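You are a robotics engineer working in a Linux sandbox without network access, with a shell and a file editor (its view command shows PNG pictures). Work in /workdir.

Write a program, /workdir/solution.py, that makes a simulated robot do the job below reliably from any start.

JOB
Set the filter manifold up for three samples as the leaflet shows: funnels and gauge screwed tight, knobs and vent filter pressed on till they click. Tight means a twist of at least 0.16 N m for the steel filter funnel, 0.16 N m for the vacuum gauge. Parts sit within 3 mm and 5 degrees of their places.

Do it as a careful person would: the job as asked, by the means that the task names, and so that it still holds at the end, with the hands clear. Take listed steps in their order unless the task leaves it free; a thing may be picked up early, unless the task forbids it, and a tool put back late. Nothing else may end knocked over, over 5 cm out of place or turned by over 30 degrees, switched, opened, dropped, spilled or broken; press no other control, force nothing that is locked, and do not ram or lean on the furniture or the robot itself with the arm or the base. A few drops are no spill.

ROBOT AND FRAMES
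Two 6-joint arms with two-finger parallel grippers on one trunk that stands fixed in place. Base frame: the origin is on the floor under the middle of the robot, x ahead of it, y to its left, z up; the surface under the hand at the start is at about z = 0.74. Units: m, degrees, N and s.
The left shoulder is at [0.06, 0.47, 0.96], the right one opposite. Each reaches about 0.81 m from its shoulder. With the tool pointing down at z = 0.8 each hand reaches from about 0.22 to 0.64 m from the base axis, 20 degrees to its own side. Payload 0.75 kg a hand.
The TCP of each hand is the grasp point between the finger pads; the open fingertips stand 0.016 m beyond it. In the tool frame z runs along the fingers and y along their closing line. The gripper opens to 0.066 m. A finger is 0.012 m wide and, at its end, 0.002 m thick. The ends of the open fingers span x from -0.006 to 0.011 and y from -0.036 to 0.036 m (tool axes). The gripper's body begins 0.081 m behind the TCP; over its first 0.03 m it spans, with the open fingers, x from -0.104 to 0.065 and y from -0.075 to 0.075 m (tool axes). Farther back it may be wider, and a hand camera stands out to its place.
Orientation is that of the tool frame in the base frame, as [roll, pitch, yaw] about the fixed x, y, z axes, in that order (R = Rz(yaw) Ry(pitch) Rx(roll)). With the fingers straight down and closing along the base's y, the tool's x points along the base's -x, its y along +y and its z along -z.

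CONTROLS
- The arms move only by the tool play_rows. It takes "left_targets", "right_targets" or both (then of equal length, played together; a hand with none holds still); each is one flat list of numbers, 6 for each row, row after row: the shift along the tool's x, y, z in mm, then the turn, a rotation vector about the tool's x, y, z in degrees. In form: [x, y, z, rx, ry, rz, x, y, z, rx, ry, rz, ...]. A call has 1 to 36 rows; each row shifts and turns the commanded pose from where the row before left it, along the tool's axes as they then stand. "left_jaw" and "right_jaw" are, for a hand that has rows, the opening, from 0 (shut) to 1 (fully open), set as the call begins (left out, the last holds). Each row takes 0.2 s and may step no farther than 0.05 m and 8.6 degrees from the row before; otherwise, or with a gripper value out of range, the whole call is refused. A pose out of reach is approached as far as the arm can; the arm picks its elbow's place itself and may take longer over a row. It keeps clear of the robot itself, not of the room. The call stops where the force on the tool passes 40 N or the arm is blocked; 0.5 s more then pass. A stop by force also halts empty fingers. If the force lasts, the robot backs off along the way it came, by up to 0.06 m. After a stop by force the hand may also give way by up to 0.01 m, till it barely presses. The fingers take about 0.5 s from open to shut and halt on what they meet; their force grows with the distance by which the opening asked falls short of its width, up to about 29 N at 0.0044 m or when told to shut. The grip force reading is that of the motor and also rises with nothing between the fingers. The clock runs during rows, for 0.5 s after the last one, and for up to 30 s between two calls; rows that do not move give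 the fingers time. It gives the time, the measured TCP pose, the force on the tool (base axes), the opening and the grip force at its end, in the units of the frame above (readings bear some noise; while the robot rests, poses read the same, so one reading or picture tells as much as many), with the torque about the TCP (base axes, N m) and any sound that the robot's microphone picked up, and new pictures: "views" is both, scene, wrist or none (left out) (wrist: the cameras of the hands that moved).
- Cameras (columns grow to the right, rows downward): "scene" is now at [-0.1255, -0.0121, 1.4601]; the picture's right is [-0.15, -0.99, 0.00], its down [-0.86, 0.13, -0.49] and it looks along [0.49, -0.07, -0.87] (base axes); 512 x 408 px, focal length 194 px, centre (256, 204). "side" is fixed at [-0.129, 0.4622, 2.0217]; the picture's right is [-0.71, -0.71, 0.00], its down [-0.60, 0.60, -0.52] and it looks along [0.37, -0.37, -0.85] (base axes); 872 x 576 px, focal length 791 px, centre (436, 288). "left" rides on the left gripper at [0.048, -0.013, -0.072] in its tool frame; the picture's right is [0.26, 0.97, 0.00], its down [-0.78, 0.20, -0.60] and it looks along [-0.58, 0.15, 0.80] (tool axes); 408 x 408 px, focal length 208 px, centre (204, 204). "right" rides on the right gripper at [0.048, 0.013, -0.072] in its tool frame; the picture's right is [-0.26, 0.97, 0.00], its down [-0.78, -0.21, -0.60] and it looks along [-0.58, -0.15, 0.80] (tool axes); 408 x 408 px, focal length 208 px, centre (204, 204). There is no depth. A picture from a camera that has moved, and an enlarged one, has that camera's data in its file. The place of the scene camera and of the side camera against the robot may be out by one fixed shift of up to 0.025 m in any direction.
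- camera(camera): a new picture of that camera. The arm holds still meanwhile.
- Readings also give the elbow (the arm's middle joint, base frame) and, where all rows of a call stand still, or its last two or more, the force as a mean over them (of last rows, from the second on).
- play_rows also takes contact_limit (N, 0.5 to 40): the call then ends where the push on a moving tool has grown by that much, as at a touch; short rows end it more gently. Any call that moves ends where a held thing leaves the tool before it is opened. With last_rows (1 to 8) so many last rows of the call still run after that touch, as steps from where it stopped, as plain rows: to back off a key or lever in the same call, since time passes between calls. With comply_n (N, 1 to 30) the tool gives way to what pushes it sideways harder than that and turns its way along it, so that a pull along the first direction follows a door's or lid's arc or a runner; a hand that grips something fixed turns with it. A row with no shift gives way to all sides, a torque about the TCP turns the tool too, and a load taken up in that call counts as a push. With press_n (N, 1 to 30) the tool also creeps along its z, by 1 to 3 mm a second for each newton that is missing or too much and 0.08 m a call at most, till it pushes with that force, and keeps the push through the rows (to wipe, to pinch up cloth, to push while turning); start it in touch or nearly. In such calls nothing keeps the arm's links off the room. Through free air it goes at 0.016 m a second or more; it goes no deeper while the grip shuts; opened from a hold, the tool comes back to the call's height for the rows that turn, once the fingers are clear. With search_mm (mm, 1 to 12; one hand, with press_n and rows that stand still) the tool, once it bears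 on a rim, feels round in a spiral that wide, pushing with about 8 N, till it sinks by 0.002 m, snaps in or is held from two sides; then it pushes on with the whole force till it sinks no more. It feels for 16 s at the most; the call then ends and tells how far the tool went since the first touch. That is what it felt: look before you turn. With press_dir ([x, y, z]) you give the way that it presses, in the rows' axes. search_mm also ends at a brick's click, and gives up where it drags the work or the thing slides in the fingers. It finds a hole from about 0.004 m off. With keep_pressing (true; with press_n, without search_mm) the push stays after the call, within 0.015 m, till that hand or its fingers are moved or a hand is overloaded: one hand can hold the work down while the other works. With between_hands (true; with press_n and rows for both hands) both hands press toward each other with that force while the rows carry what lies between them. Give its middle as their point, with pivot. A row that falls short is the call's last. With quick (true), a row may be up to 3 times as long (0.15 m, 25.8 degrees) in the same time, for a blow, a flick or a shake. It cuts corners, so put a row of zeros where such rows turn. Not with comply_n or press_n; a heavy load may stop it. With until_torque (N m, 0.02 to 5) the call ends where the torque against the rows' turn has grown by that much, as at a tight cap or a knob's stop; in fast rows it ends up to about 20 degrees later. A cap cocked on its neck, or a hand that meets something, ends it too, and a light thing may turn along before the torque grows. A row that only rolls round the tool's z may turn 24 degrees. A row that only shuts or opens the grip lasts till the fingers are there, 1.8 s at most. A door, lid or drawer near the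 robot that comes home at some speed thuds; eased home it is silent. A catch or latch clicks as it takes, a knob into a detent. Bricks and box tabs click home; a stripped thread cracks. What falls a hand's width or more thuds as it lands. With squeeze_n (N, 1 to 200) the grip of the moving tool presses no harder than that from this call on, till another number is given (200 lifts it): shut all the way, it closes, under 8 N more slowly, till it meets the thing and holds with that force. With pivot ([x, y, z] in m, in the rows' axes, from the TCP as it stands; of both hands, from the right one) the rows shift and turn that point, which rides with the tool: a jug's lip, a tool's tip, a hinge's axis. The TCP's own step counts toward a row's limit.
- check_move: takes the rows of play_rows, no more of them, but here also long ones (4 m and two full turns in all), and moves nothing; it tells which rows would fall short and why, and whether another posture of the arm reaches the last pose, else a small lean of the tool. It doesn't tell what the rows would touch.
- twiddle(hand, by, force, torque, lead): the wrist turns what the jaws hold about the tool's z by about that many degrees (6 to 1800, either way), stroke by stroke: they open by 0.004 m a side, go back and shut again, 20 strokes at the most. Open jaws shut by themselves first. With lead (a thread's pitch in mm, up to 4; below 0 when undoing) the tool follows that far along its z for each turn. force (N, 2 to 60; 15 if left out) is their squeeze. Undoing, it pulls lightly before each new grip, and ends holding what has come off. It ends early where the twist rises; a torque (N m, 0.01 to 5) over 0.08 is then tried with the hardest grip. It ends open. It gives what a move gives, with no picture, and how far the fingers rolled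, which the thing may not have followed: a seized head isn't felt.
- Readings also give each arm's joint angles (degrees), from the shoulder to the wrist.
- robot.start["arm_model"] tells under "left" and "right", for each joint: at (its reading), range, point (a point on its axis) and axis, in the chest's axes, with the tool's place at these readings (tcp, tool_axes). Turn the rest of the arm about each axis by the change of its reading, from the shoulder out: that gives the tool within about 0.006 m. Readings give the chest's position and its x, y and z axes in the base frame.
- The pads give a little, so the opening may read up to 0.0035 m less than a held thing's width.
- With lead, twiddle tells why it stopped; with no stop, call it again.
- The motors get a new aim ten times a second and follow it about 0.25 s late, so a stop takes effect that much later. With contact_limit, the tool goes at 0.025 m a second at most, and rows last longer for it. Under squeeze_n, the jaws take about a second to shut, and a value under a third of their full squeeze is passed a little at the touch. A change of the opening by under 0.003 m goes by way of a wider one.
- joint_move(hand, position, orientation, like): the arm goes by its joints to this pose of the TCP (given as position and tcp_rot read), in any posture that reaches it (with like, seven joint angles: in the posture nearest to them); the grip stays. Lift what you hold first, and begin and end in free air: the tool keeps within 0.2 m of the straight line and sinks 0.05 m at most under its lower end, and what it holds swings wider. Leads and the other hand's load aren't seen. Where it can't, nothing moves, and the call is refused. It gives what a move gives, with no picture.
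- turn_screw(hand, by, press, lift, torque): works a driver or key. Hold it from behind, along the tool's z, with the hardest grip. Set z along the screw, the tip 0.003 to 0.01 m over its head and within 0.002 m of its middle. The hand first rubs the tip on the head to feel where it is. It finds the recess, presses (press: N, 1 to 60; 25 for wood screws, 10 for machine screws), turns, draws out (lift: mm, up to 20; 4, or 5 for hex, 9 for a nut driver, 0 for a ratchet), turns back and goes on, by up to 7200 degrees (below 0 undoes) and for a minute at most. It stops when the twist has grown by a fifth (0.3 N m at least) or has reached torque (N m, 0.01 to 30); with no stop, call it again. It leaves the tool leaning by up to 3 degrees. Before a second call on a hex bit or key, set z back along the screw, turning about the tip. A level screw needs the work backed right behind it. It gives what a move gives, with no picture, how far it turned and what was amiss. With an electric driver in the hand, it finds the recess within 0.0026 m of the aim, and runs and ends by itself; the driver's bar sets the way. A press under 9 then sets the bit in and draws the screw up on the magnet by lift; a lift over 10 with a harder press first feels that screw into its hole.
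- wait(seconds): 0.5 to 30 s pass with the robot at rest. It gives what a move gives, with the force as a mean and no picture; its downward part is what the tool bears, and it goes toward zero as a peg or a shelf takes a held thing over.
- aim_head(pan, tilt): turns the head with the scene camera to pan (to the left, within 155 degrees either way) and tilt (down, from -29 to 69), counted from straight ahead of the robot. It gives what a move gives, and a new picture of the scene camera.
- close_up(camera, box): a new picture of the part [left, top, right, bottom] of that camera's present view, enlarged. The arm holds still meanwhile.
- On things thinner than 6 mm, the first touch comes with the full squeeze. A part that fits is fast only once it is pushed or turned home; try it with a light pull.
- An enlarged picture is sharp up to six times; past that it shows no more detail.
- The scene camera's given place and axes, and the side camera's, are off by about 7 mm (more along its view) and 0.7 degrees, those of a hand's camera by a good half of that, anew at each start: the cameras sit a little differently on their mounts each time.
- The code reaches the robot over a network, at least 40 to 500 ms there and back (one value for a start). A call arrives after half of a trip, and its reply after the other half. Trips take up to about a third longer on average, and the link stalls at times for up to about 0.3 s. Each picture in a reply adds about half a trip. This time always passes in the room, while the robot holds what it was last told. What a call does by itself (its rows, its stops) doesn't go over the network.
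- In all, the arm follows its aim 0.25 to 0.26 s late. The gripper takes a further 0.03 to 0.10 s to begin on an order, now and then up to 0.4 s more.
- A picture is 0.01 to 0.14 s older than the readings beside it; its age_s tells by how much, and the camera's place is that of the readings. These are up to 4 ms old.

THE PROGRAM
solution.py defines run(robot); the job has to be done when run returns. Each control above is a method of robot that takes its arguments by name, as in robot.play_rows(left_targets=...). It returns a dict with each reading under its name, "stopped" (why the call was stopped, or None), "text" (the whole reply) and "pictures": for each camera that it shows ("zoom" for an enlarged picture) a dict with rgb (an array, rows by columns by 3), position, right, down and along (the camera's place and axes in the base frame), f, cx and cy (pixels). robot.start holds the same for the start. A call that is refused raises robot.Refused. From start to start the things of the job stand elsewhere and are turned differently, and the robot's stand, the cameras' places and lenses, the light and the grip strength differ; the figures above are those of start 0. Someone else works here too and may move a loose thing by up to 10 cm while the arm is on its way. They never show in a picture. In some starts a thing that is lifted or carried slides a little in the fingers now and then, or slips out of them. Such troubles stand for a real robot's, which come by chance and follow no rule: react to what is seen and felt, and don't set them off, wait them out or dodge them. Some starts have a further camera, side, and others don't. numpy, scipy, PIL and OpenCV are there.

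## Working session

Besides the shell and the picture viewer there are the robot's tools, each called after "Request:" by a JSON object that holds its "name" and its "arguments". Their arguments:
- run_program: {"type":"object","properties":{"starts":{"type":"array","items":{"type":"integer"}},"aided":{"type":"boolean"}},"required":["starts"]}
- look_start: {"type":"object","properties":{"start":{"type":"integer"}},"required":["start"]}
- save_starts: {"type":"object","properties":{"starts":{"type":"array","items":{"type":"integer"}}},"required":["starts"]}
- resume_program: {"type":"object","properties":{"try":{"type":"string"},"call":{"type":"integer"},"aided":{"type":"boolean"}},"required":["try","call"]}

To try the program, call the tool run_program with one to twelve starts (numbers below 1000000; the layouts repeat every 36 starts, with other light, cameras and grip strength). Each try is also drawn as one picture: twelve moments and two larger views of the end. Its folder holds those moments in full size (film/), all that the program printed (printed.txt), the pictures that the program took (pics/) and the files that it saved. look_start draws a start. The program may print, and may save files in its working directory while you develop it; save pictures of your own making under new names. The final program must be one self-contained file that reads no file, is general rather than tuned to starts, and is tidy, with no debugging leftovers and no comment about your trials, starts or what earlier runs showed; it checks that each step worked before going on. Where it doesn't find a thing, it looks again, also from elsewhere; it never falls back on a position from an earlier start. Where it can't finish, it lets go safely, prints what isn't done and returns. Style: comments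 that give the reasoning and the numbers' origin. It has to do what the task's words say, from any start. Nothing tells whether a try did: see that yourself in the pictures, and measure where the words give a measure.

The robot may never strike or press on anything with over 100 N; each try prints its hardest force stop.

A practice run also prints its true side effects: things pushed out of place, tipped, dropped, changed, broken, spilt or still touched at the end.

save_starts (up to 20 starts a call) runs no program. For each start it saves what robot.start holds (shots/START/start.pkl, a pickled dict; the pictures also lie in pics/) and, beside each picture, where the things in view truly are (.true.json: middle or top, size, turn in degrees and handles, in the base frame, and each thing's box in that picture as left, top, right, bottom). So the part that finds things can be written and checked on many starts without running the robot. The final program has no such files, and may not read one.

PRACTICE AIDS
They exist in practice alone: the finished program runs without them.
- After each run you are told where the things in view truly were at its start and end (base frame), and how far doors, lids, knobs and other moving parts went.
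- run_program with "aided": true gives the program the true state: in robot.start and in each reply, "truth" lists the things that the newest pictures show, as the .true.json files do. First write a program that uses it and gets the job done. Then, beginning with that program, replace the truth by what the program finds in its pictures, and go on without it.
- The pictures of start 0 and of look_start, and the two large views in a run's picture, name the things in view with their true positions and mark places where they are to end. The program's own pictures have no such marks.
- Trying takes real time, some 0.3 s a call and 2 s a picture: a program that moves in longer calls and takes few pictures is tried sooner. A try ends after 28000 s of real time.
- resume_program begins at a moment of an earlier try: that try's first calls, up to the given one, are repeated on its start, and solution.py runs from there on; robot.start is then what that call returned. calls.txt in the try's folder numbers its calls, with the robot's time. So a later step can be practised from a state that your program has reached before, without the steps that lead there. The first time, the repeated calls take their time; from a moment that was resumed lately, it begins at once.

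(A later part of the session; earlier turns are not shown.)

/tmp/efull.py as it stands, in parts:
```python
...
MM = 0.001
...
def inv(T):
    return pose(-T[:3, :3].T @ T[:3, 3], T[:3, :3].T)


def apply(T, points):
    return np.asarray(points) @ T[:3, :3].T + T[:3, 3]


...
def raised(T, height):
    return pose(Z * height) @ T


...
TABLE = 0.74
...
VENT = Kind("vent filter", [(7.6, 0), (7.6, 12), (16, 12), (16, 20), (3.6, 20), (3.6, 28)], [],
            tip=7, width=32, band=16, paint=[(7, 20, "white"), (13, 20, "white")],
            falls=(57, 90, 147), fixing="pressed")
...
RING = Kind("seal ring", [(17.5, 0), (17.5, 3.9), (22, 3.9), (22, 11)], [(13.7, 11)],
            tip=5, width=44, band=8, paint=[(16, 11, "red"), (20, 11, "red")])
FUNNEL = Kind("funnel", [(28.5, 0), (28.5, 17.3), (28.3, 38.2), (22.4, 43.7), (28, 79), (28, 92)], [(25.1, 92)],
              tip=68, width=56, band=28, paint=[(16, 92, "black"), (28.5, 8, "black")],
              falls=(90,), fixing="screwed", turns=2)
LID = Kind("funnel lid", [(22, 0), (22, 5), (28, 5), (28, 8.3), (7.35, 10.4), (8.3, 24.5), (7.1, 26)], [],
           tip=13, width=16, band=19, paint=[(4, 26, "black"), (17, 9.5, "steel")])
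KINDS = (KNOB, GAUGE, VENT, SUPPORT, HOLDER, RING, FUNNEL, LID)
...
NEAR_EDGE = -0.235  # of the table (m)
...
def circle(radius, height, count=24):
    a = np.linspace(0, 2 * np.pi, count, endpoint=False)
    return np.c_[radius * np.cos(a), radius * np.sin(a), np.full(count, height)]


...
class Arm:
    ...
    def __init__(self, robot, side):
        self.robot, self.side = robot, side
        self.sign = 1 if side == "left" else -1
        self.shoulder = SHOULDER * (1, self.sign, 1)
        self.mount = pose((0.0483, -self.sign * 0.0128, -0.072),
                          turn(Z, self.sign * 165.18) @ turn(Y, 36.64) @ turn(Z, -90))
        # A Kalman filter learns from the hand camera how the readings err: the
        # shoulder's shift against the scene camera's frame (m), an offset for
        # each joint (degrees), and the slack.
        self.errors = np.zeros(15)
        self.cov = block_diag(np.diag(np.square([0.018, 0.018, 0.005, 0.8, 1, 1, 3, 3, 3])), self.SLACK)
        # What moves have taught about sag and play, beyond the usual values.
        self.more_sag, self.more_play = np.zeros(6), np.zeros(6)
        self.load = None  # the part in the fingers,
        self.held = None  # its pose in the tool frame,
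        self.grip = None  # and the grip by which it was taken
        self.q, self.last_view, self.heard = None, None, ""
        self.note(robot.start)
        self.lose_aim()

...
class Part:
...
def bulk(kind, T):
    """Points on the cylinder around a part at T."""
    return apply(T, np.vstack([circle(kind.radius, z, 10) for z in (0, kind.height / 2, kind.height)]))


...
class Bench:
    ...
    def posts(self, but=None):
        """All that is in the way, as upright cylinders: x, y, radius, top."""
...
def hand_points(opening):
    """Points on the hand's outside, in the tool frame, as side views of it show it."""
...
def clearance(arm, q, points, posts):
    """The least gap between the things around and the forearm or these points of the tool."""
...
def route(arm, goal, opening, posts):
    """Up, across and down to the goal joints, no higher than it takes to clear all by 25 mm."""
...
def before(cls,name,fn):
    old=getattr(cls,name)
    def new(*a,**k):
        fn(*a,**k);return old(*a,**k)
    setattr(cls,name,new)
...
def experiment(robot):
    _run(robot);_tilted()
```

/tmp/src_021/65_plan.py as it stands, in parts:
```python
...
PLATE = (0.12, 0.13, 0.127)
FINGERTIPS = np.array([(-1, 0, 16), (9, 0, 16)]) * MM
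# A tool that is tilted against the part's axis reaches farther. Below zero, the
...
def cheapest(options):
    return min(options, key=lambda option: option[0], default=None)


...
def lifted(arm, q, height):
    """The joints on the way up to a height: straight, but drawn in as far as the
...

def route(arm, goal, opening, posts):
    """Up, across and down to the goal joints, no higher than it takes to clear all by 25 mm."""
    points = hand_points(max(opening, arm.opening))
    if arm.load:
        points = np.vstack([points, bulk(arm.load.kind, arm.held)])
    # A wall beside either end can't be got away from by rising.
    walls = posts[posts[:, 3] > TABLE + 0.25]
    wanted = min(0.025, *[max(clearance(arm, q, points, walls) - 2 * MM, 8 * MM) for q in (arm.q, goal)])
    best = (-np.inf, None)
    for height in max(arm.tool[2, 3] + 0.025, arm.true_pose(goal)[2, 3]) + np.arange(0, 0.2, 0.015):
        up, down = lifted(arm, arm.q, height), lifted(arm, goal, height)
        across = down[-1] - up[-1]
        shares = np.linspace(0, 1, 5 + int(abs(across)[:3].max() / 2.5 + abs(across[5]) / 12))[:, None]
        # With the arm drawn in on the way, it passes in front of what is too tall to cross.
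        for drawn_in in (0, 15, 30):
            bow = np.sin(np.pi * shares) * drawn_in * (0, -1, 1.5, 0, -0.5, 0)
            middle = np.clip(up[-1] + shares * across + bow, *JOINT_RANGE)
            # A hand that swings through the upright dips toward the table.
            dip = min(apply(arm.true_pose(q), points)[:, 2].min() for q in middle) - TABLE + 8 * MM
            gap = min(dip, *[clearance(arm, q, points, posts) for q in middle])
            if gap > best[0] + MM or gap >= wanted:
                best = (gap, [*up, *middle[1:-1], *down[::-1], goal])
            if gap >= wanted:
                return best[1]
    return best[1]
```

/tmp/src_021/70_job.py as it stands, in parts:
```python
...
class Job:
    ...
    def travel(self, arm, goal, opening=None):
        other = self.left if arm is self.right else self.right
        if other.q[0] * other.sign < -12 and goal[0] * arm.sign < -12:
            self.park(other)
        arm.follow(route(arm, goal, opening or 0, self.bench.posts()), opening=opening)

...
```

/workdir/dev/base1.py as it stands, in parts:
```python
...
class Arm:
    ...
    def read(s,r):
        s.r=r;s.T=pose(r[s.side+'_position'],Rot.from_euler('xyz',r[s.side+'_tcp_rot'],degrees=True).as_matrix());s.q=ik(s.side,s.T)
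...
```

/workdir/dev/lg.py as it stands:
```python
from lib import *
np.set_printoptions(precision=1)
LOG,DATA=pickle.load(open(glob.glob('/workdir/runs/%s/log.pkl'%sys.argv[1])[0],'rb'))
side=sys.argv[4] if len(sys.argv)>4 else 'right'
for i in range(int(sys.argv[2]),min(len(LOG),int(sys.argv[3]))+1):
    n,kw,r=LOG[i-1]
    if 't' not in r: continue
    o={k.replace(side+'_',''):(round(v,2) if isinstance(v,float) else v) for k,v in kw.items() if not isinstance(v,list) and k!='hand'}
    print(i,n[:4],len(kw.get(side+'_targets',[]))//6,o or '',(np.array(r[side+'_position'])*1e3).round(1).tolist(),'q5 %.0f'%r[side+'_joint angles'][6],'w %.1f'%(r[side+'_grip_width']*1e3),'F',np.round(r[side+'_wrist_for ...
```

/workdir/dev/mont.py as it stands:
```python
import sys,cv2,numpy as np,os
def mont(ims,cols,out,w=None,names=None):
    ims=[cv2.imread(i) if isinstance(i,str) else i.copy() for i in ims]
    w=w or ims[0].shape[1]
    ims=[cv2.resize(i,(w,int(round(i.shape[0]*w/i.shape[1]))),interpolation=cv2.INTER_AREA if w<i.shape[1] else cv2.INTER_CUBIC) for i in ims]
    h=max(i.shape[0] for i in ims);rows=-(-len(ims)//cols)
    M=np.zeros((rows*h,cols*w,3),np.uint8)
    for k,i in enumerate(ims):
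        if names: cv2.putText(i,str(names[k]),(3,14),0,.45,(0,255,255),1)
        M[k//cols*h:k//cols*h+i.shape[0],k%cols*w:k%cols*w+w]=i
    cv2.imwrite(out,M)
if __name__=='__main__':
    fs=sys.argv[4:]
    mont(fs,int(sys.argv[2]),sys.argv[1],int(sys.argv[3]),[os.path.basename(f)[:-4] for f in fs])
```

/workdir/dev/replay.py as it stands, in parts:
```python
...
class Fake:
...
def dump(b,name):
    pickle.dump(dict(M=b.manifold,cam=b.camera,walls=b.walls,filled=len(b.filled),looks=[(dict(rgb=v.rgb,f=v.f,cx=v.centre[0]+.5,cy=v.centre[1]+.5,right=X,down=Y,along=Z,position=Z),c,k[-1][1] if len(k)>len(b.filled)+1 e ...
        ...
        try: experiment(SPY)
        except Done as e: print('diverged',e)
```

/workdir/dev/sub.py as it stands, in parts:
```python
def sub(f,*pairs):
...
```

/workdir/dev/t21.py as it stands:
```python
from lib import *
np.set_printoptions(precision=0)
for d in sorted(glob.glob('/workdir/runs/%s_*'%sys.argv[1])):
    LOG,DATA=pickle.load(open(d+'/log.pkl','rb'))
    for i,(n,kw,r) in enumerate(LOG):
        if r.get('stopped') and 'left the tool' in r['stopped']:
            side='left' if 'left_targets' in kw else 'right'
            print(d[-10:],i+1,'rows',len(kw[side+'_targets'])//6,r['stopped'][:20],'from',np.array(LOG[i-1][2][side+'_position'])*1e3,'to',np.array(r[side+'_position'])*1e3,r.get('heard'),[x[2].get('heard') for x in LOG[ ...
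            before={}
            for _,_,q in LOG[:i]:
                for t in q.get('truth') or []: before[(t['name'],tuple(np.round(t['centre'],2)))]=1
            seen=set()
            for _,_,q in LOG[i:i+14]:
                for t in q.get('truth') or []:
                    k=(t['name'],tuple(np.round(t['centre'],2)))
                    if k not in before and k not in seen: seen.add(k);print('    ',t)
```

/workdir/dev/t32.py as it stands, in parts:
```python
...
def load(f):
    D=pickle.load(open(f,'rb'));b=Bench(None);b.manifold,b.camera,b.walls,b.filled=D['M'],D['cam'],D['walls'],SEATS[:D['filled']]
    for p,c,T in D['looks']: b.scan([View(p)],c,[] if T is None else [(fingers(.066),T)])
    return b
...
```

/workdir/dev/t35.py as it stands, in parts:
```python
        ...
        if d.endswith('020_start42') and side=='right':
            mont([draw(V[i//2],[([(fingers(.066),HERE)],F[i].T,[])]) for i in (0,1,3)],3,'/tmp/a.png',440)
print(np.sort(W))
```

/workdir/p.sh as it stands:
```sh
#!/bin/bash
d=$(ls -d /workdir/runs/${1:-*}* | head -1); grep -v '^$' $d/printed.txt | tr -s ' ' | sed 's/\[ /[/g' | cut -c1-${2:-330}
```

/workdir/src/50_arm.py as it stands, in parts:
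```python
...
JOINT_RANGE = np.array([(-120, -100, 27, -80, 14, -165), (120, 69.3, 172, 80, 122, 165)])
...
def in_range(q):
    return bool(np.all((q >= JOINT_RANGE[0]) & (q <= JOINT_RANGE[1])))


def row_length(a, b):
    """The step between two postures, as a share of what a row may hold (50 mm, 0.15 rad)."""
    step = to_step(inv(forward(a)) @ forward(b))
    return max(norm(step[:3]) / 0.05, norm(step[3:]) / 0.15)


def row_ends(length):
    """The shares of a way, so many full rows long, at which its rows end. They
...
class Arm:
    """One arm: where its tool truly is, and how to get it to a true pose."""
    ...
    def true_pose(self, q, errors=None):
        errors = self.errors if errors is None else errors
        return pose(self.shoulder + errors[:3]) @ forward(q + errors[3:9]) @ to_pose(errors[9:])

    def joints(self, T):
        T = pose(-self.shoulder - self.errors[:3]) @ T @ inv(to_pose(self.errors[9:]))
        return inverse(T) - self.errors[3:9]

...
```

```bash
cd /workdir/dev && python t21.py 021 | cut -c1-260; python lg.py 021_start82 308 326 | cut -c1-160; grep -v '^$' ../runs/021_start82/printed.txt | grep -E "PLAN" | sed -n '20,34p' | cut -c1-150; grep -v '^$' ../runs/021_start83/printed.txt | grep -E "PLAN|CLEAR|FALL|heard" | tail -22 | cut -c1-150
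```

```text
21_start75 491 rows 24 stopped in row 11 (r from [283.  -2. 823.] to [290. -72. 965.] None [None, None, None, None]
     {'name': 'steel filter funnel', 'centre': [0.435, -0.2, 0.844], 'size': [0.058, 0.057, 0.092], 'yaw': 17.0, 'tilt': 0, 'foot_top_z': [0.798, 0.89]}
     {'name': 'yellow valve knob', 'centre': [0.379, -0.295, 0.789], 'size': [0.024, 0.024, 0.018], 'yaw': -143.0, 'tilt': 0, 'foot_top_z': [0.78, 0.798]}
21_start82 59 rows 19 stopped in row 12 (r from [ 358. -596.  759.] to [ 395. -482.  860.] None [None, None, None, None]
21_start82 285 rows 22 stopped in row 10 (r from [341.  12. 760.] to [375. -33. 880.] None [None, None, None, None]
     {'name': 'green membrane holder', 'centre': [0.342, 0.015, 0.745], 'size': [0.044, 0.044, 0.011], 'yaw': -9.0, 'tilt': 0, 'foot_top_z': [0.74, 0.751]}
21_start82 322 rows 29 stopped in row 24 (r from [ 603. -623.  763.] to [ 435. -156.  930.] None [None, 'thud, thud', None, None]
     {'name': 'red seal ring', 'centre': [0.635, -0.42, 0.762], 'size': [0.044, 0.044, 0.011], 'yaw': -88.0, 'tilt': 87, 'foot_top_z': [0.738, 0.786]}
     {'name': 'red seal ring', 'centre': [0.687, -0.861, 0.762], 'size': [0.044, 0.044, 0.011], 'yaw': -85.0, 'tilt': 90, 'foot_top_z': [0.735, 0.789]}
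     {'name': 'red seal ring', 'centre': [0.846, -1.194, 0.007], 'size': [0.044, 0.044, 0.011], 'yaw': 44.0, 'tilt': 176, 'foot_top_z': [0.0, 0.013]}
     {'name': 'red seal ring', 'centre': [0.845, -1.194, 0.005], 'size': [0.044, 0.044, 0.011], 'yaw': 42.0, 'tilt': 180, 'foot_top_z': [0.0, 0.011]}
21_start83 190 rows 22 stopped in row 11 (r from [338.  12. 758.] to [370. -72. 886.] None [None, None, None, None]
21_start83 420 rows 23 stopped in row 20 (r from [337.   8. 824.] to [ 484. -254.  946.] thud, thud, thud [None, None, None, None]
21_start83 469 rows 23 stopped in row 14 (r from [336.   7. 825.] to [ 332. -176.  972.] thud [None, None, None, None]
     {'name': 'steel filter funnel', 'centre': [0.312, -0.024, 0.786], 'size': [0.058, 0.057, 0.092], 'yaw': -180.0, 'tilt': 0, 'foot_top_z': [0.74, 0.832]}
21_start89 521 rows 22 stopped in row 13 (r from [ 379. -539.  770.] to [ 451. -461.  961.] thud [None, None, None, None]
309 play 5  [434.4, -344.3, 840.9] q5 83 w 43.2 F [-1, 0, 1] Mz 0.07  
310 play 5  [434.9, -344.6, 836.5] q5 83 w 43.2 F [-2, 1, 4] Mz 0.04  
311 play 3 {'squeeze_n': 200, 'jaw': 0.91} [434.9, -345.1, 836.5] q5 83 w 60.0 F [0, 0, 0] Mz -0.02  
312 play 7  [434.7, -344.3, 859.1] q5 82 w 60.0 F [-1, 0, -2] Mz -0.01  
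314 play 21 {'jaw': 0.91} [600.5, -625.9, 787.0] q5 1 w 60.0 F [0, 0, 1] Mz -0.01  
316 play 7  [600.7, -621.5, 766.3] q5 2 w 60.0 F [-1, 0, 0] Mz 0.01  
318 play 5  [604.1, -622.7, 762.0] q5 1 w 60.0 F [2, 0, 0] Mz -0.07  
319 play 4  [599.7, -623.1, 760.1] q5 2 w 60.0 F [4, 0, -2] Mz 0.03  
320 play 4  [602.0, -622.3, 762.8] q5 2 w 60.0 F [0, 0, -2] Mz -0.05  
321 play 3 {'squeeze_n': 200, 'jaw': 0.0} [602.6, -622.6, 763.4] q5 2 w 41.5 F [1, -1, 0] Mz -0.02  
322 play 29  [434.8, -155.8, 929.8] q5 -17 w 0.0 F [0, 0, -1] Mz 0.03 STOP 
323 join 0  [434.9, -155.8, 930.2] q5 -17 w 0.0 F [2, 2, 0] Mz 0.01  
324 play 3 {'squeeze_n': 200, 'jaw': 0.91} [435.8, -155.8, 929.5] q5 -17 w 59.7 F [1, 1, 1] Mz -0.03  thud, thud
325 play 7  [435.6, -156.1, 949.2] q5 -17 w 59.7 F [0, 1, -2] Mz -0.04  
326 play 27  [241.1, -650.7, 996.5] q5 0 w 59.7 F [2, -2, 0] Mz 0.02  
   PLAN view yaw 60 cost 4.2
#227 t=570 PLAN holder cost 3.6 R0 yaw 60->60 [270.8 -88.6]  
   PLAN view yaw 60 cost 3.3
#245 t=604 PLAN holder cost 8.5 R12 yaw 45->30 [451.7   9.8]  
   PLAN view yaw 0 cost 3.3
#262 t=634 PLAN holder cost 22.8 L48 yaw -60->15 [601.1  -3.7] via [329.4  -0.7] 
#275 t=670 PLAN holder cost 5.2 R12 yaw 90->-45 [329.4  -0.7]  
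   PLAN view yaw 60 cost 3.8
#296 t=710 PLAN holder cost 5.9 R12 yaw 105->-45 [328.    2.4]  
   PLAN view yaw -45 cost 3.9
#313 t=753 PLAN ring cost 3.2 R0 yaw -15->75 [ 582.3 -635.3]  
   PLAN view yaw 60 cost 2.9
#351 t=851 PLAN ring cost 3.3 R0 yaw -60->105 [ 272.2 -477.3]  
   PLAN view yaw -60 cost 3.0
#368 t=903 PLAN ring cost 3.7 R0 yaw 90->30 [ 549.6 -330.7]  
   PLAN view yaw 90 cost 2.7
#360 t=829 PLAN funnel cost 7.3 R12 yaw 45->75 [446.5  -0.9]  
   PLAN view yaw -15 cost 5.9
#400 t=933 PLAN funnel cost 7.6 L0 yaw -30->-60 [444.  199.5] via [325.3  -3.5] 
#412 t=964 PLAN funnel cost 4.4 R0 yaw 60->75 [325.3  -3.5]  
   PLAN view yaw 45 cost 4.6
   #420 t=990 play_rows: STOP heard: thud, thud, thud|stopped in row 20 (right hand): the held thing left the tool; the commanded pose is now the meas
#420 t=990 CLEAR [('r', [470.0, -267.0, 945.0], 0.0)]
#449 t=1064 PLAN funnel cost 12.1 L30 yaw -45->-60 [576.9  21.9] via [325.1  -5. ] 
#460 t=1117 PLAN funnel cost 4.5 R0 yaw 105->105 [325.1  -5. ]  
   PLAN view yaw 105 cost 5.2
   #469 t=1143 play_rows: STOP heard: thud|stopped in row 14 (right hand): the held thing left the tool; the commanded pose is now the measured one
#469 t=1143 CLEAR [('r', [318.0, -187.0, 971.0], 0.0)]
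#498 t=1216 PLAN funnel cost 5.0 R0 yaw 0->-60 [300.5 -38.2]  
   PLAN view yaw 0 cost 5.3
#539 t=1349 CLEAR []
#565 t=1416 CLEAR []
#591 t=1511 CLEAR []
#617 t=1606 CLEAR []
#643 t=1696 CLEAR []
#669 t=1787 CLEAR []
#695 t=1882 CLEAR []
```

View /workdir/runs/021_start83/film.png

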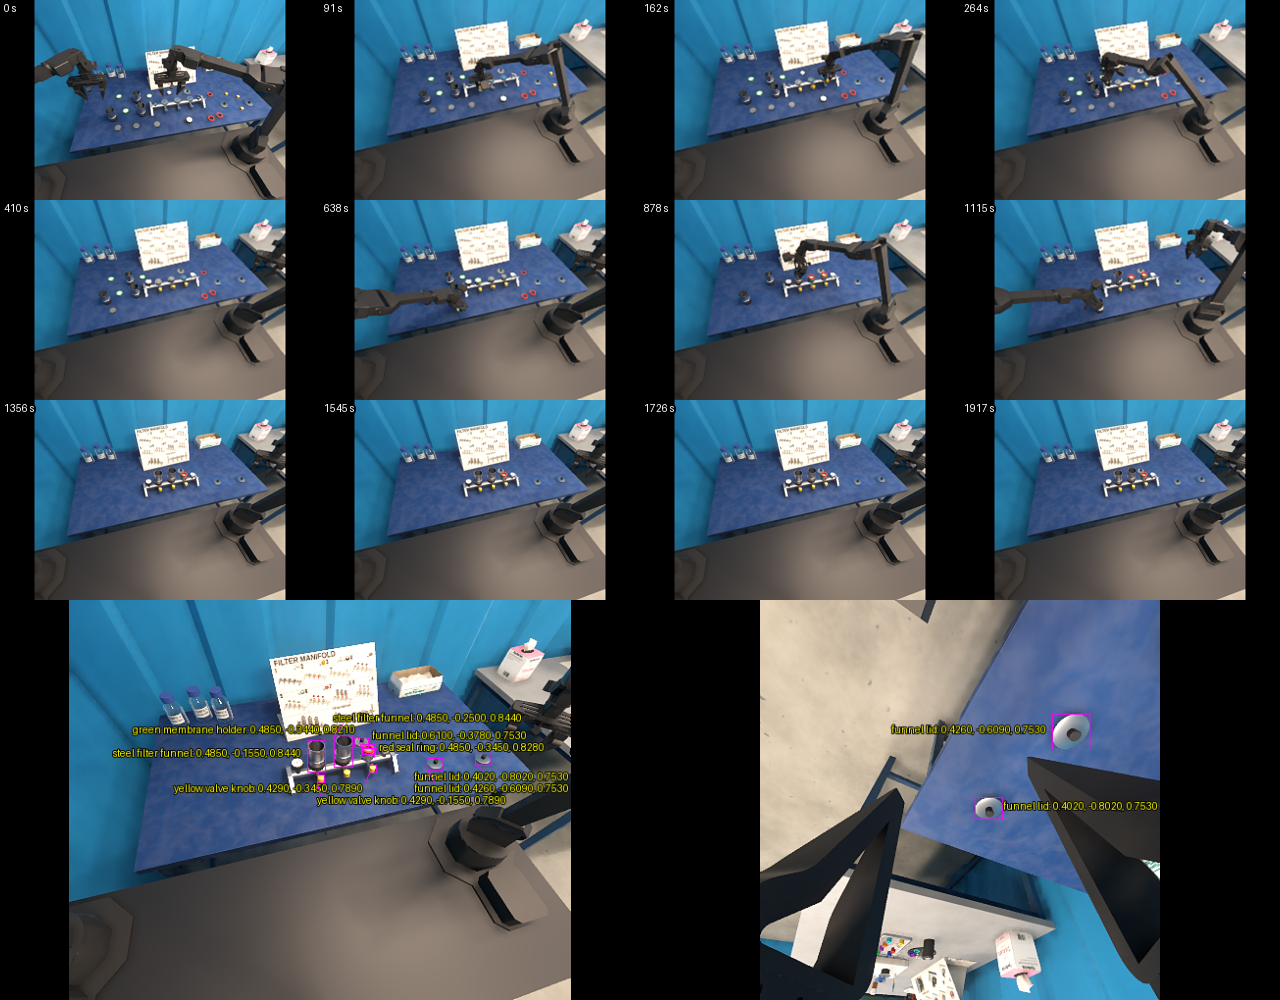

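```bash
cd /workdir/dev && cat > t37.py <<'EOF'
# dump all route() requests of a replay
from replay import *
exec(open('/tmp/efull.py').read())
def _tilted(*a): pass
import copy
os.makedirs('/workdir/dev/routes',exist_ok=True);os.makedirs('/tmp/rp',exist_ok=True)
dirs=[os.path.abspath(d) for d in sys.argv[1:]];os.chdir('/tmp/rp')
fit=_fit
for d in dirs:
    R=[]
    def note(job,arm,goal,opening=None):
        R.append(copy.deepcopy(dict(n=SPY.n,arm={k:v for k,v in arm.__dict__.items() if k not in('robot','reply','load','grip','last_view')},load=arm.load and KINDS.index(arm.load.kind),goal=goal,opening=opening,posts=job.bench.posts(),M=job.bench.manifold)))
    if d==dirs[0]: before(Job,'travel',lambda *a,**k:note(*a,**k))
    SPY=Fake(d);SPY.t=0;SPY.truth=None
    try: experiment(SPY)
    except Done as e: print('diverged',e)
    pickle.dump(R,open('/workdir/dev/routes/%s.pkl'%os.path.basename(d),'wb'));print('ROUTES',d,len(R))
EOF
(timeout 560 python t37.py ../runs/021_start{84,87} > /tmp/o0 2>&1 & timeout 560 python t37.py ../runs/021_start{42,80} > /tmp/o1 2>&1; wait); grep -hE "ROUTES|diverged|Error" /tmp/o0 /tmp/o1; tail -3 /tmp/o0; grep -h ^real ../runs/021*/printed.txt
```

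```text
ROUTES /workdir/runs/021_start84 74
ROUTES /workdir/runs/021_start87 56
ROUTES /workdir/runs/021_start42 79
ROUTES /workdir/runs/021_start80 70
#510 t=0 LOWERED lid off [-0.  -0.2  0.4] lean 0.2 w 15.3 g 26 F [4.0, 0.2, -1.8] tw 0.01
The manifold is set up for three samples.
ROUTES /workdir/runs/021_start87 56
real 1492 cpu 118 robot 1423.2 calls 604
real 1404 cpu 122 robot 1286.0 calls 576
real 1567 cpu 125 robot 1518.0 calls 575
real 1534 cpu 150 robot 1470.7 calls 618
real 1378 cpu 116 robot 1260.4 calls 565
real 1420 cpu 117 robot 1279.5 calls 565
real 1455 cpu 311 robot 1483.8 calls 541
real 1843 cpu 402 robot 1916.9 calls 697
real 1533 cpu 112 robot 1548.9 calls 651
real 1304 cpu 113 robot 1143.3 calls 515
real 1544 cpu 116 robot 1533.6 calls 552
real 1412 cpu 121 robot 1232.6 calls 564
```

```bash
cd /workdir && for s in 81 88 109; do ./p.sh 021_start$s 150 | grep -B4 -A6 "not where it was" ; echo; done; ./p.sh 021_start108 150 | grep -B12 -A14 "does not sit"
```

```text
 #118 fit inspect gauge sh 0.85 n 137 sur 0.6 [-0.1 -0.6 -0.3 -0.5 0.5 0. ]
 #118 fit perched gauge sh 0.86 n 139 sur 1.4 [-0.1 -0.6 -4.3 -0.6 0.5 0.1]
#118 t=293 PLAN vent cost 4.1 R0 yaw 0->90 [283.3 -464.1] 
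 #120 fit sight_part vent sh 0.06 n 5 sur 3.3 [13.6 9.9 0.1 0. -0. -0. ]
Setback: the vent filter is not where it was.
#120 t=299 CLEAR []
#128 t=304 PLAN vent cost 4.1 R0 yaw 45->90 [324.9 -396. ] 
 #130 fit sight_part vent sh 0.88 n 84 sur 1.4 [-1.2 -1.8 1.5 0. -0.1 0. ]
 #132 fit sight_part vent sh 0.90 n 112 sur 0.5 [0.4 -0.1 -0.4 -0. -0. 0. ]
 PLAN view yaw 90 cost 3.9
 #136 fit look vent sh 0.77 n 87 sur 0.8 [-1.3 0.1 0.2 -0.1 0.4 -0. ]

 #115 fit inspect gauge sh 0.85 n 138 sur 0.6 [-0.1 -0.6 -0.4 -0.6 0.3 -0. ]
 #115 fit perched gauge sh 0.86 n 140 sur 1.5 [-0.1 -0.7 -4.4 -0.6 0.4 0. ]
#115 t=345 PLAN vent cost 4.1 R0 yaw 15->90 [312.6 -432.3] 
 #117 fit sight_part vent sh 0.04 n 3 sur 4.0 [19. 8.3 0.4 0. -0. -0. ]
Setback: the vent filter is not where it was.
#117 t=353 CLEAR []
#125 t=359 PLAN vent cost 4.3 R0 yaw -30->90 [320.6 -377.9] 
 #127 fit sight_part vent sh 0.86 n 83 sur 1.3 [0.5 0.8 1.5 -0.1 -0. 0. ]
 #129 fit sight_part vent sh 0.84 n 106 sur 0.3 [-0.2 -0.2 0. 0.1 0. -0. ]
 PLAN view yaw 90 cost 3.9
 #133 fit look vent sh 0.78 n 89 sur 0.7 [0.1 0.2 0.2 -0.2 0.3 -0. ]

 #33 fit inspect knob sh 0.89 n 66 sur 0.8 [-0.5 -0. -1.1 -0.1 0.3 0. ]
 #33 fit perched knob sh 0.88 n 65 sur 1.7 [-0.5 -0. -5. -0. 0.2 0.3]
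#33 t=96 PLAN knob cost 3.8 R0 yaw -75->0 [566.2 -575.8] 
 #36 fit sight_part knob sh 0.00 n 0 sur 0.0 [0. 0. 0. -0. 0. 0.]
Setback: the valve knob is not where it was.
#36 t=109 CLEAR []
#44 t=114 PLAN knob cost 4.3 R12 yaw 60->0 [417.7 -475.9] 
 #46 fit sight_part knob sh 0.97 n 72 sur 1.6 [4.2 0.5 0.9 0.4 0. -0. ]
 #48 fit sight_part knob sh 0.96 n 86 sur 0.9 [0.6 -0.2 -0.4 0.2 -0. 0. ]
 PLAN view yaw 0 cost 3.8
 #53 fit look knob sh 0.80 n 48 sur 1.4 [0.7 -0.3 -1.4 0.2 0.5 0. ]

#318 t=761 PLAN ring cost 3.2 R0 yaw -45->75 [341.8 -738.4] 
 #320 fit sight_part ring sh 0.86 n 139 sur 3.4 [6.2 1.2 3.2 -0.1 -0. 0. ]
 #322 fit sight_part ring sh 0.86 n 160 sur 0.5 [-0.2 0. -0.3 0. 0. -0. ]
 PLAN view yaw 60 cost 2.8
 #326 fit look ring sh 0.68 n 113 sur 1.1 [-0.5 0.1 -0.2 -0.6 -1.7 -0. ]
 #326 fit sight_manifold sh 0.57 n 407 sur 0.9 [0.2 -0.2 -0.4 -0.1 0.1 0.2]
 #328 fit look ring sh 0.78 n 133 sur 0.5 [-0.2 0.1 0.4 -0.1 1.3 -0. ]
 #328 fit sight_manifold sh 0.58 n 437 sur 1.2 [0.1 -0.1 -0.2 -0. 0.2 0. ]
#332 t=792 LOWERED ring off [-0.1 -0.5 1.2] lean 0.1 w 41.6 g 32 F [-2.7, -3.2, 0.1] tw -0.03
 #335 fit sight_manifold sh 0.57 n 406 sur 0.7 [-0.2 -0.2 -0.3 0.1 0.1 -0. ]
 #335 fit inspect ring sh 0.77 n 126 sur 2.7 [0.3 -0.1 0.9 2.5 -4.7 -0. ]
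 #335 fit perched ring sh 0.81 n 131 sur 2.0 [0.7 0.2 -3.5 3.9 -6.3 -2.3]
Setback: the seal ring does not sit right.
#335 t=796 CLEAR []
#343 missing ['ring']
 #346 fit sight_manifold sh 0.69 n 469 sur 1.1 [0.5 -0.7 -0. -0.1 0.2 -0. ]
 #346 fit inspect ring sh 0.73 n 112 sur 1.9 [0.2 -0.1 1.3 3.1 -1.5 0.1]
 #346 fit perched ring sh 0.73 n 111 sur 1.4 [0.3 0.2 -3. 4.4 -1.6 0.7]
 #348 fit sight_part ring sh 0.83 n 107 sur 0.5 [-0.1 -0.6 0.2 0.1 -0.1 -0. ]
 #350 fit sight_part ring sh 0.74 n 111 sur 2.4 [0.5 0.3 -1.3 -0.1 0.1 0. ]
 #354 fit look ring sh 0.67 n 114 sur 0.9 [-0.3 0.1 0.2 0.6 1.8 -0. ]
 #354 fit sight_manifold sh 0.54 n 336 sur 1.0 [0.1 0.2 0.6 -0. -0.1 0.1]
 #356 fit look ring sh 0.82 n 139 sur 0.6 [-0. 0. 0.2 0.5 0.9 0. ]
 #356 fit sight_manifold sh 0.60 n 433 sur 1.2 [0.2 -0.3 0.7 0. 0. 0. ]
#360 t=841 LOWERED ring off [-0.2 -0.3 0.5] lean 0.2 w 42.9 g 32 F [-0.7, -2.8, 0.2] tw -0.03
 #363 fit sight_manifold sh 0.67 n 494 sur 0.8 [0.2 -0.4 -0.1 -0. 0.1 -0. ]
 #363 fit inspect ring sh 0.81 n 137 sur 1.2 [-1.3 -0.3 1.1 -0.1 0.6 -0. ]
```

```bash
cd /workdir/dev && (timeout 560 python t37.py ../runs/021_start{82,88} > /tmp/o0 2>&1 & timeout 560 python t37.py ../runs/021_start{89,109,75} > /tmp/o1 2>&1; wait); grep -hE "ROUTES|diverged|Error" /tmp/o0 /tmp/o1
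cat > t38.py <<'EOF'
from lib import *
def short(k): return 'vent' if k is VENT else k.name.split()[-1]
def requests(pat='*'):
    for f in sorted(glob.glob('/workdir/dev/routes/%s.pkl'%pat)):
        for r in pickle.load(open(f,'rb')):
            a=Arm.__new__(Arm);a.__dict__.update(r['arm']);a.load=None if r['load'] is None else Part(KINDS[r['load']],I)
            yield os.path.basename(f)[:-4],a,r
def dense(a,path):
    P=np.vstack([a.q,path]);w=np.cumsum([0]+[row_length(x,y)/.75 for x,y in zip(P,P[1:])])
    rows=np.transpose([np.interp(row_ends(w[-1])*w[-1],w,j) for j in P.T]);rows=np.vstack([a.q,rows])
    return rows,np.vstack([np.linspace(x,y,6)[1:] for x,y in zip(rows,rows[1:])])
def measure(a,r,path):
    rows,D=dense(a,path);k=a.load.kind
    L=np.array([(a.true_pose(q)@a.held)[:3,3] for q in D]);h=L[:,2]-TABLE
    pts=np.vstack([hand_points(a.opening),bulk(k,a.held)])
    away=(norm(L[:,:2]-L[0,:2],axis=1)>.01)&(norm(L[:,:2]-L[-1,:2],axis=1)>.01)
    gap=min([clearance(a,q,pts,r['posts']) for q in D[away]]+[.05])
    edge=apply(inv(r['M']),L)[:,0]-NEAR_EDGE
    return h.mean()*1e3,h.max()*1e3,len(rows),gap*1e3,(edge.min()-min(edge[0],edge[-1],.1))*1e3,min(h[away].min(initial=1),1)*1e3
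if __name__=='__main__':
    S={};t=time.time()
    for name,a,r in requests():
        if not a.load: continue
        args=(r['M'],) if route.__code__.co_argcount>4 else ()
        m=measure(a,r,route(a,r['goal'],r['opening'] or 0,r['posts'],*args));S.setdefault(short(a.load.kind),[]).append(m)
        if m[3]<8 or m[5]<15: print(name,r['n'],short(a.load.kind),np.round(m))
    print('kind n | mean h, max h, rows, gap, edge, low (means) | max h max, gap min, edge min',time.time()-t)
    for k,v in S.items(): v=np.array(v);print(k,len(v),v.mean(0).round(),v[:,1].max().round(),v[:,3].min().round(),v[:,4].min().round())
EOF
python t38.py
```

```text
diverged 64
ROUTES /workdir/runs/021_start82 10
diverged 119
ROUTES /workdir/runs/021_start88 13
diverged 526
ROUTES /workdir/runs/021_start89 67
diverged 38
ROUTES /workdir/runs/021_start109 7
diverged 496
ROUTES /workdir/runs/021_start75 62
kind n | mean h, max h, rows, gap, edge, low (means) | max h max, gap min, edge min 15.382275104522705
knob 25 [ 82. 101.  29.  31.  39.  97.] 126.0 14.0 -0.0
gauge 7 [ 84. 109.  21.  31.  25.  99.] 130.0 19.0 -0.0
vent 6 [ 83. 103.  24.  27.  61.  96.] 121.0 16.0 -0.0
support 27 [71. 95. 21. 30. 19. 87.] 135.0 22.0 -12.0
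holder 29 [ 75. 101.  22.  30.  32.  91.] 143.0 18.0 -21.0
ring 18 [107. 134.  27.  36.  67. 123.] 197.0 27.0 -0.0
funnel 33 [ 77. 103.  23.  36.  37.  88.] 161.0 20.0 -27.0
lid 14 [157. 202.  27.  33. 102. 187.] 287.0 9.0 -0.0
```

```bash
cd /workdir/dev && cat > /tmp/ed.py <<'EOF'
exec(open('/workdir/dev/sub.py').read())
sub('src/65_plan.py',(('def route(',None),'''def room(arm, q, points, posts):
    """The clearance on the way, where the fingers and their load keep off the table too."""
    return min(clearance(arm, q, points, posts), apply(arm.true_pose(q), points)[:, 2].min() - TABLE + 5 * MM)


def crossing(arm, goal, drawn_in, points, posts, wanted):
    """The lowest level way across that has the wanted room, else the roomiest: (room, joints)."""
    best = (-np.inf, None)
    for height in max(arm.tool[2, 3] + ROOM, arm.true_pose(goal)[2, 3]) + np.arange(0, 0.2, 0.015):
        start, end = lifted(arm, arm.q, height)[-1], lifted(arm, goal, height)[-1]
        across = end - start
        shares = np.linspace(0, 1, 5 + int(abs(across)[:3].max() / 2.5 + abs(across[5]) / 12))[:, None]
        bow = np.sin(np.pi * shares) * drawn_in * (0, -1, 1.5, 0, -0.5, 0)
        path = np.clip(start + shares * across + bow, *JOINT_RANGE)
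        gap = min(room(arm, q, points, posts) for q in path)
        if gap >= wanted:
            return wanted, path
        if gap > best[0] + MM:
            best = (gap, path)
    return best


def kept_low(arm, path, points, posts):
    """Lets a way down wherever it has room to spare, so that a load that slips has not far to fall."""
    tools, floors = [arm.true_pose(q) for q in path], []
    for q, tool in zip(path, tools):
        least = min(ROOM, room(arm, q, points, posts) - MM)
        while in_range(q := arm.joints(raised(tool, -0.01))) and room(arm, q, points, posts) >= least:
            tool = raised(tool, -0.01)
        floors.append(tool[2, 3])
    places = np.array(tools)[:, :2, 3]
    floors = (floors - 2 * np.maximum(cdist(places, places) - 0.015, 0)).max(1)
    return [arm.joints(raised(tool, min(0, z - tool[2, 3]))) for tool, z in zip(tools, floors)]


def route(arm, goal, opening, posts, manifold):
    """Up, across and down to the goal joints, no higher than it takes to clear all."""
    points = hand_points(max(opening, arm.opening))
    if arm.load:
        points = np.vstack([points, bulk(arm.load.kind, arm.held)])
    # A wall beside either end can't be got away from by rising.
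    walls = posts[posts[:, 3] > TABLE + 0.25]
    wanted = min(ROOM, *[max(clearance(arm, q, points, walls) - 2 * MM, 8 * MM) for q in (arm.q, goal)])
    found = []
    # With the arm drawn in on the way, it passes in front of what is tall.
    for drawn_in in (0, 15, 30):
        gap, path = crossing(arm, goal, drawn_in, points, posts, wanted)
        if arm.load:
            path = kept_low(arm, path, points, posts)
        places = apply(inv(manifold), [arm.true_pose(q)[:3, 3] for q in path])
        by_edge = np.maximum(NEAR_EDGE + 0.1 - places[:, 0], 0) if arm.load else 0
        found.append((50 * (wanted - gap) + np.mean(places[:, 2] + 3 * by_edge) + drawn_in * 0.3 * MM, path))
    _, path = cheapest(found)
    up, down = [lifted(arm, end, arm.true_pose(q)[2, 3]) for end, q in ((arm.q, path[0]), (goal, path[-1]))]
    return [*up, *path[1:-1], *down[::-1], goal]
'''),('FINGERTIPS = np','ROOM = 0.025\nFINGERTIPS = np'))
sub('src/70_job.py',('route(arm, goal, opening or 0, self.bench.posts())','route(arm, goal, opening or 0, self.bench.posts(), self.bench.manifold)'))
EOF
python /tmp/ed.py; python t38.py
```

```text
021_start80 553 lid [163. 283.  38.   8. 107.  96.]
kind n | mean h, max h, rows, gap, edge, low (means) | max h max, gap min, edge min 77.23031449317932
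knob 25 [61. 98. 28. 25. 17. 28.] 104.0 14.0 -20.0
gauge 7 [ 69. 100.  21.  25.  21.  40.] 104.0 16.0 -1.0
vent 6 [64. 99. 23. 22. 71. 29.] 103.0 16.0 -14.0
support 27 [57. 89. 20. 26. 17. 29.] 124.0 22.0 -3.0
holder 29 [60. 95. 21. 26. 33. 32.] 129.0 18.0 -6.0
ring 18 [ 80. 123.  26.  25.  48.  29.] 197.0 20.0 -17.0
funnel 33 [57. 95. 22. 29. 32. 26.] 183.0 17.0 -12.0
lid 14 [121. 193.  26.  23.  63.  51.] 283.0 8.0 -19.0
```

```bash
cd /workdir/dev && cat > t39.py <<'EOF'
from t38 import *
np.set_printoptions(precision=0)
ims=[]
for name,a,r in requests():
    if not a.load: continue
    k=a.load.kind
    if k not in(RING,LID,FUNNEL): continue
    path=route(a,r['goal'],0,r['posts'],r['M']);m=measure(a,r,path)
    if m[1]<{RING:140,LID:200,FUNNEL:140}[k]: continue
    rows,D=dense(a,path);L=np.array([(a.true_pose(q)@a.held)[:3,3] for q in rows])
    print(name,r['n'],short(k),np.round(m),(L[:,2]-TABLE)*1e3)
    im=np.full((420,640,3),255,np.uint8);px=lambda p:(int((0.4-p[1])*500),int((0.92-p[0])*500))
    for p in r['posts']: cv2.circle(im,px(p),int(p[2]*500),(0,0,int(min(255,(p[3]-TABLE)*1500))),1)
    pts=hand_points(a.opening)
    for q,c in((rows[0],(0,160,0)),(rows[len(rows)//2],(200,200,0)),(rows[-1],(200,0,0))):
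        for p in apply(a.true_pose(q),pts): cv2.circle(im,px(p),1,c,-1)
    cv2.polylines(im,[np.array([px(p) for p in L])],False,(255,0,255),1);cv2.putText(im,'%s %d'%(name,r['n']),(5,20),0,.6,0);ims.append(im)
mont(ims[:6],3,'/tmp/a.png',480)
EOF
python t39.py
```

```text
021_start42 343 ring [105. 197.  29.  20. 135.  25.] [ -0.   7.  15.  25.  26.  25.  50.  83. 117. 150. 182. 197. 194. 169. 136. 117. 116. 121. 120. 117. 116. 114. 116. 119. 116. 112. 109. 108. 108.]
021_start80 460 funnel [ 64. 149.  28.  20. 245.  22.] [  0.   8.  15.  32.  70. 107. 138. 149. 146. 115. 101. 103. 103.  92.  89.  81.  48.  30.  59.  58.  31.  24.  22.  22.  22.  22.  22.  22.]
021_start80 553 lid [163. 283.  38.   8. 107.  96.] [  1.   8.  15.  32.  69. 106. 143. 180. 216. 251. 277. 283. 257. 223. 194. 163. 129.  96.  98. 118. 149. 180. 188. 188. 188. 188. 188. 185. 186. 186. 182. 178. 178. 178. 176. 173. 172. 172.]
021_start87 432 funnel [ 94. 183.  22.  26.  -0.  22.] [ -1.   7.  14.  28.  22.  29.  37.  40.  70.  89. 114. 147. 178. 183. 177. 156. 134. 123. 119. 116. 115. 115.]
021_start87 503 lid [161. 213.  35.  23. 121. 182.] [  1.   8.  16.  29.  58.  95. 133. 170. 203. 207. 210. 213. 208. 187. 185. 184. 184. 183. 182. 185. 185. 185. 185. 185. 185. 185. 185. 185. 185. 184. 180. 176. 173. 172. 172.]
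021_start89 408 funnel [ 89. 180.  22.  23.  -0.  24.] [ -0.   7.  15.  24.  29.  24.  27.  32.  59.  85.  93. 125. 158. 180. 178. 155. 134. 123. 119. 116. 115. 115.]
```

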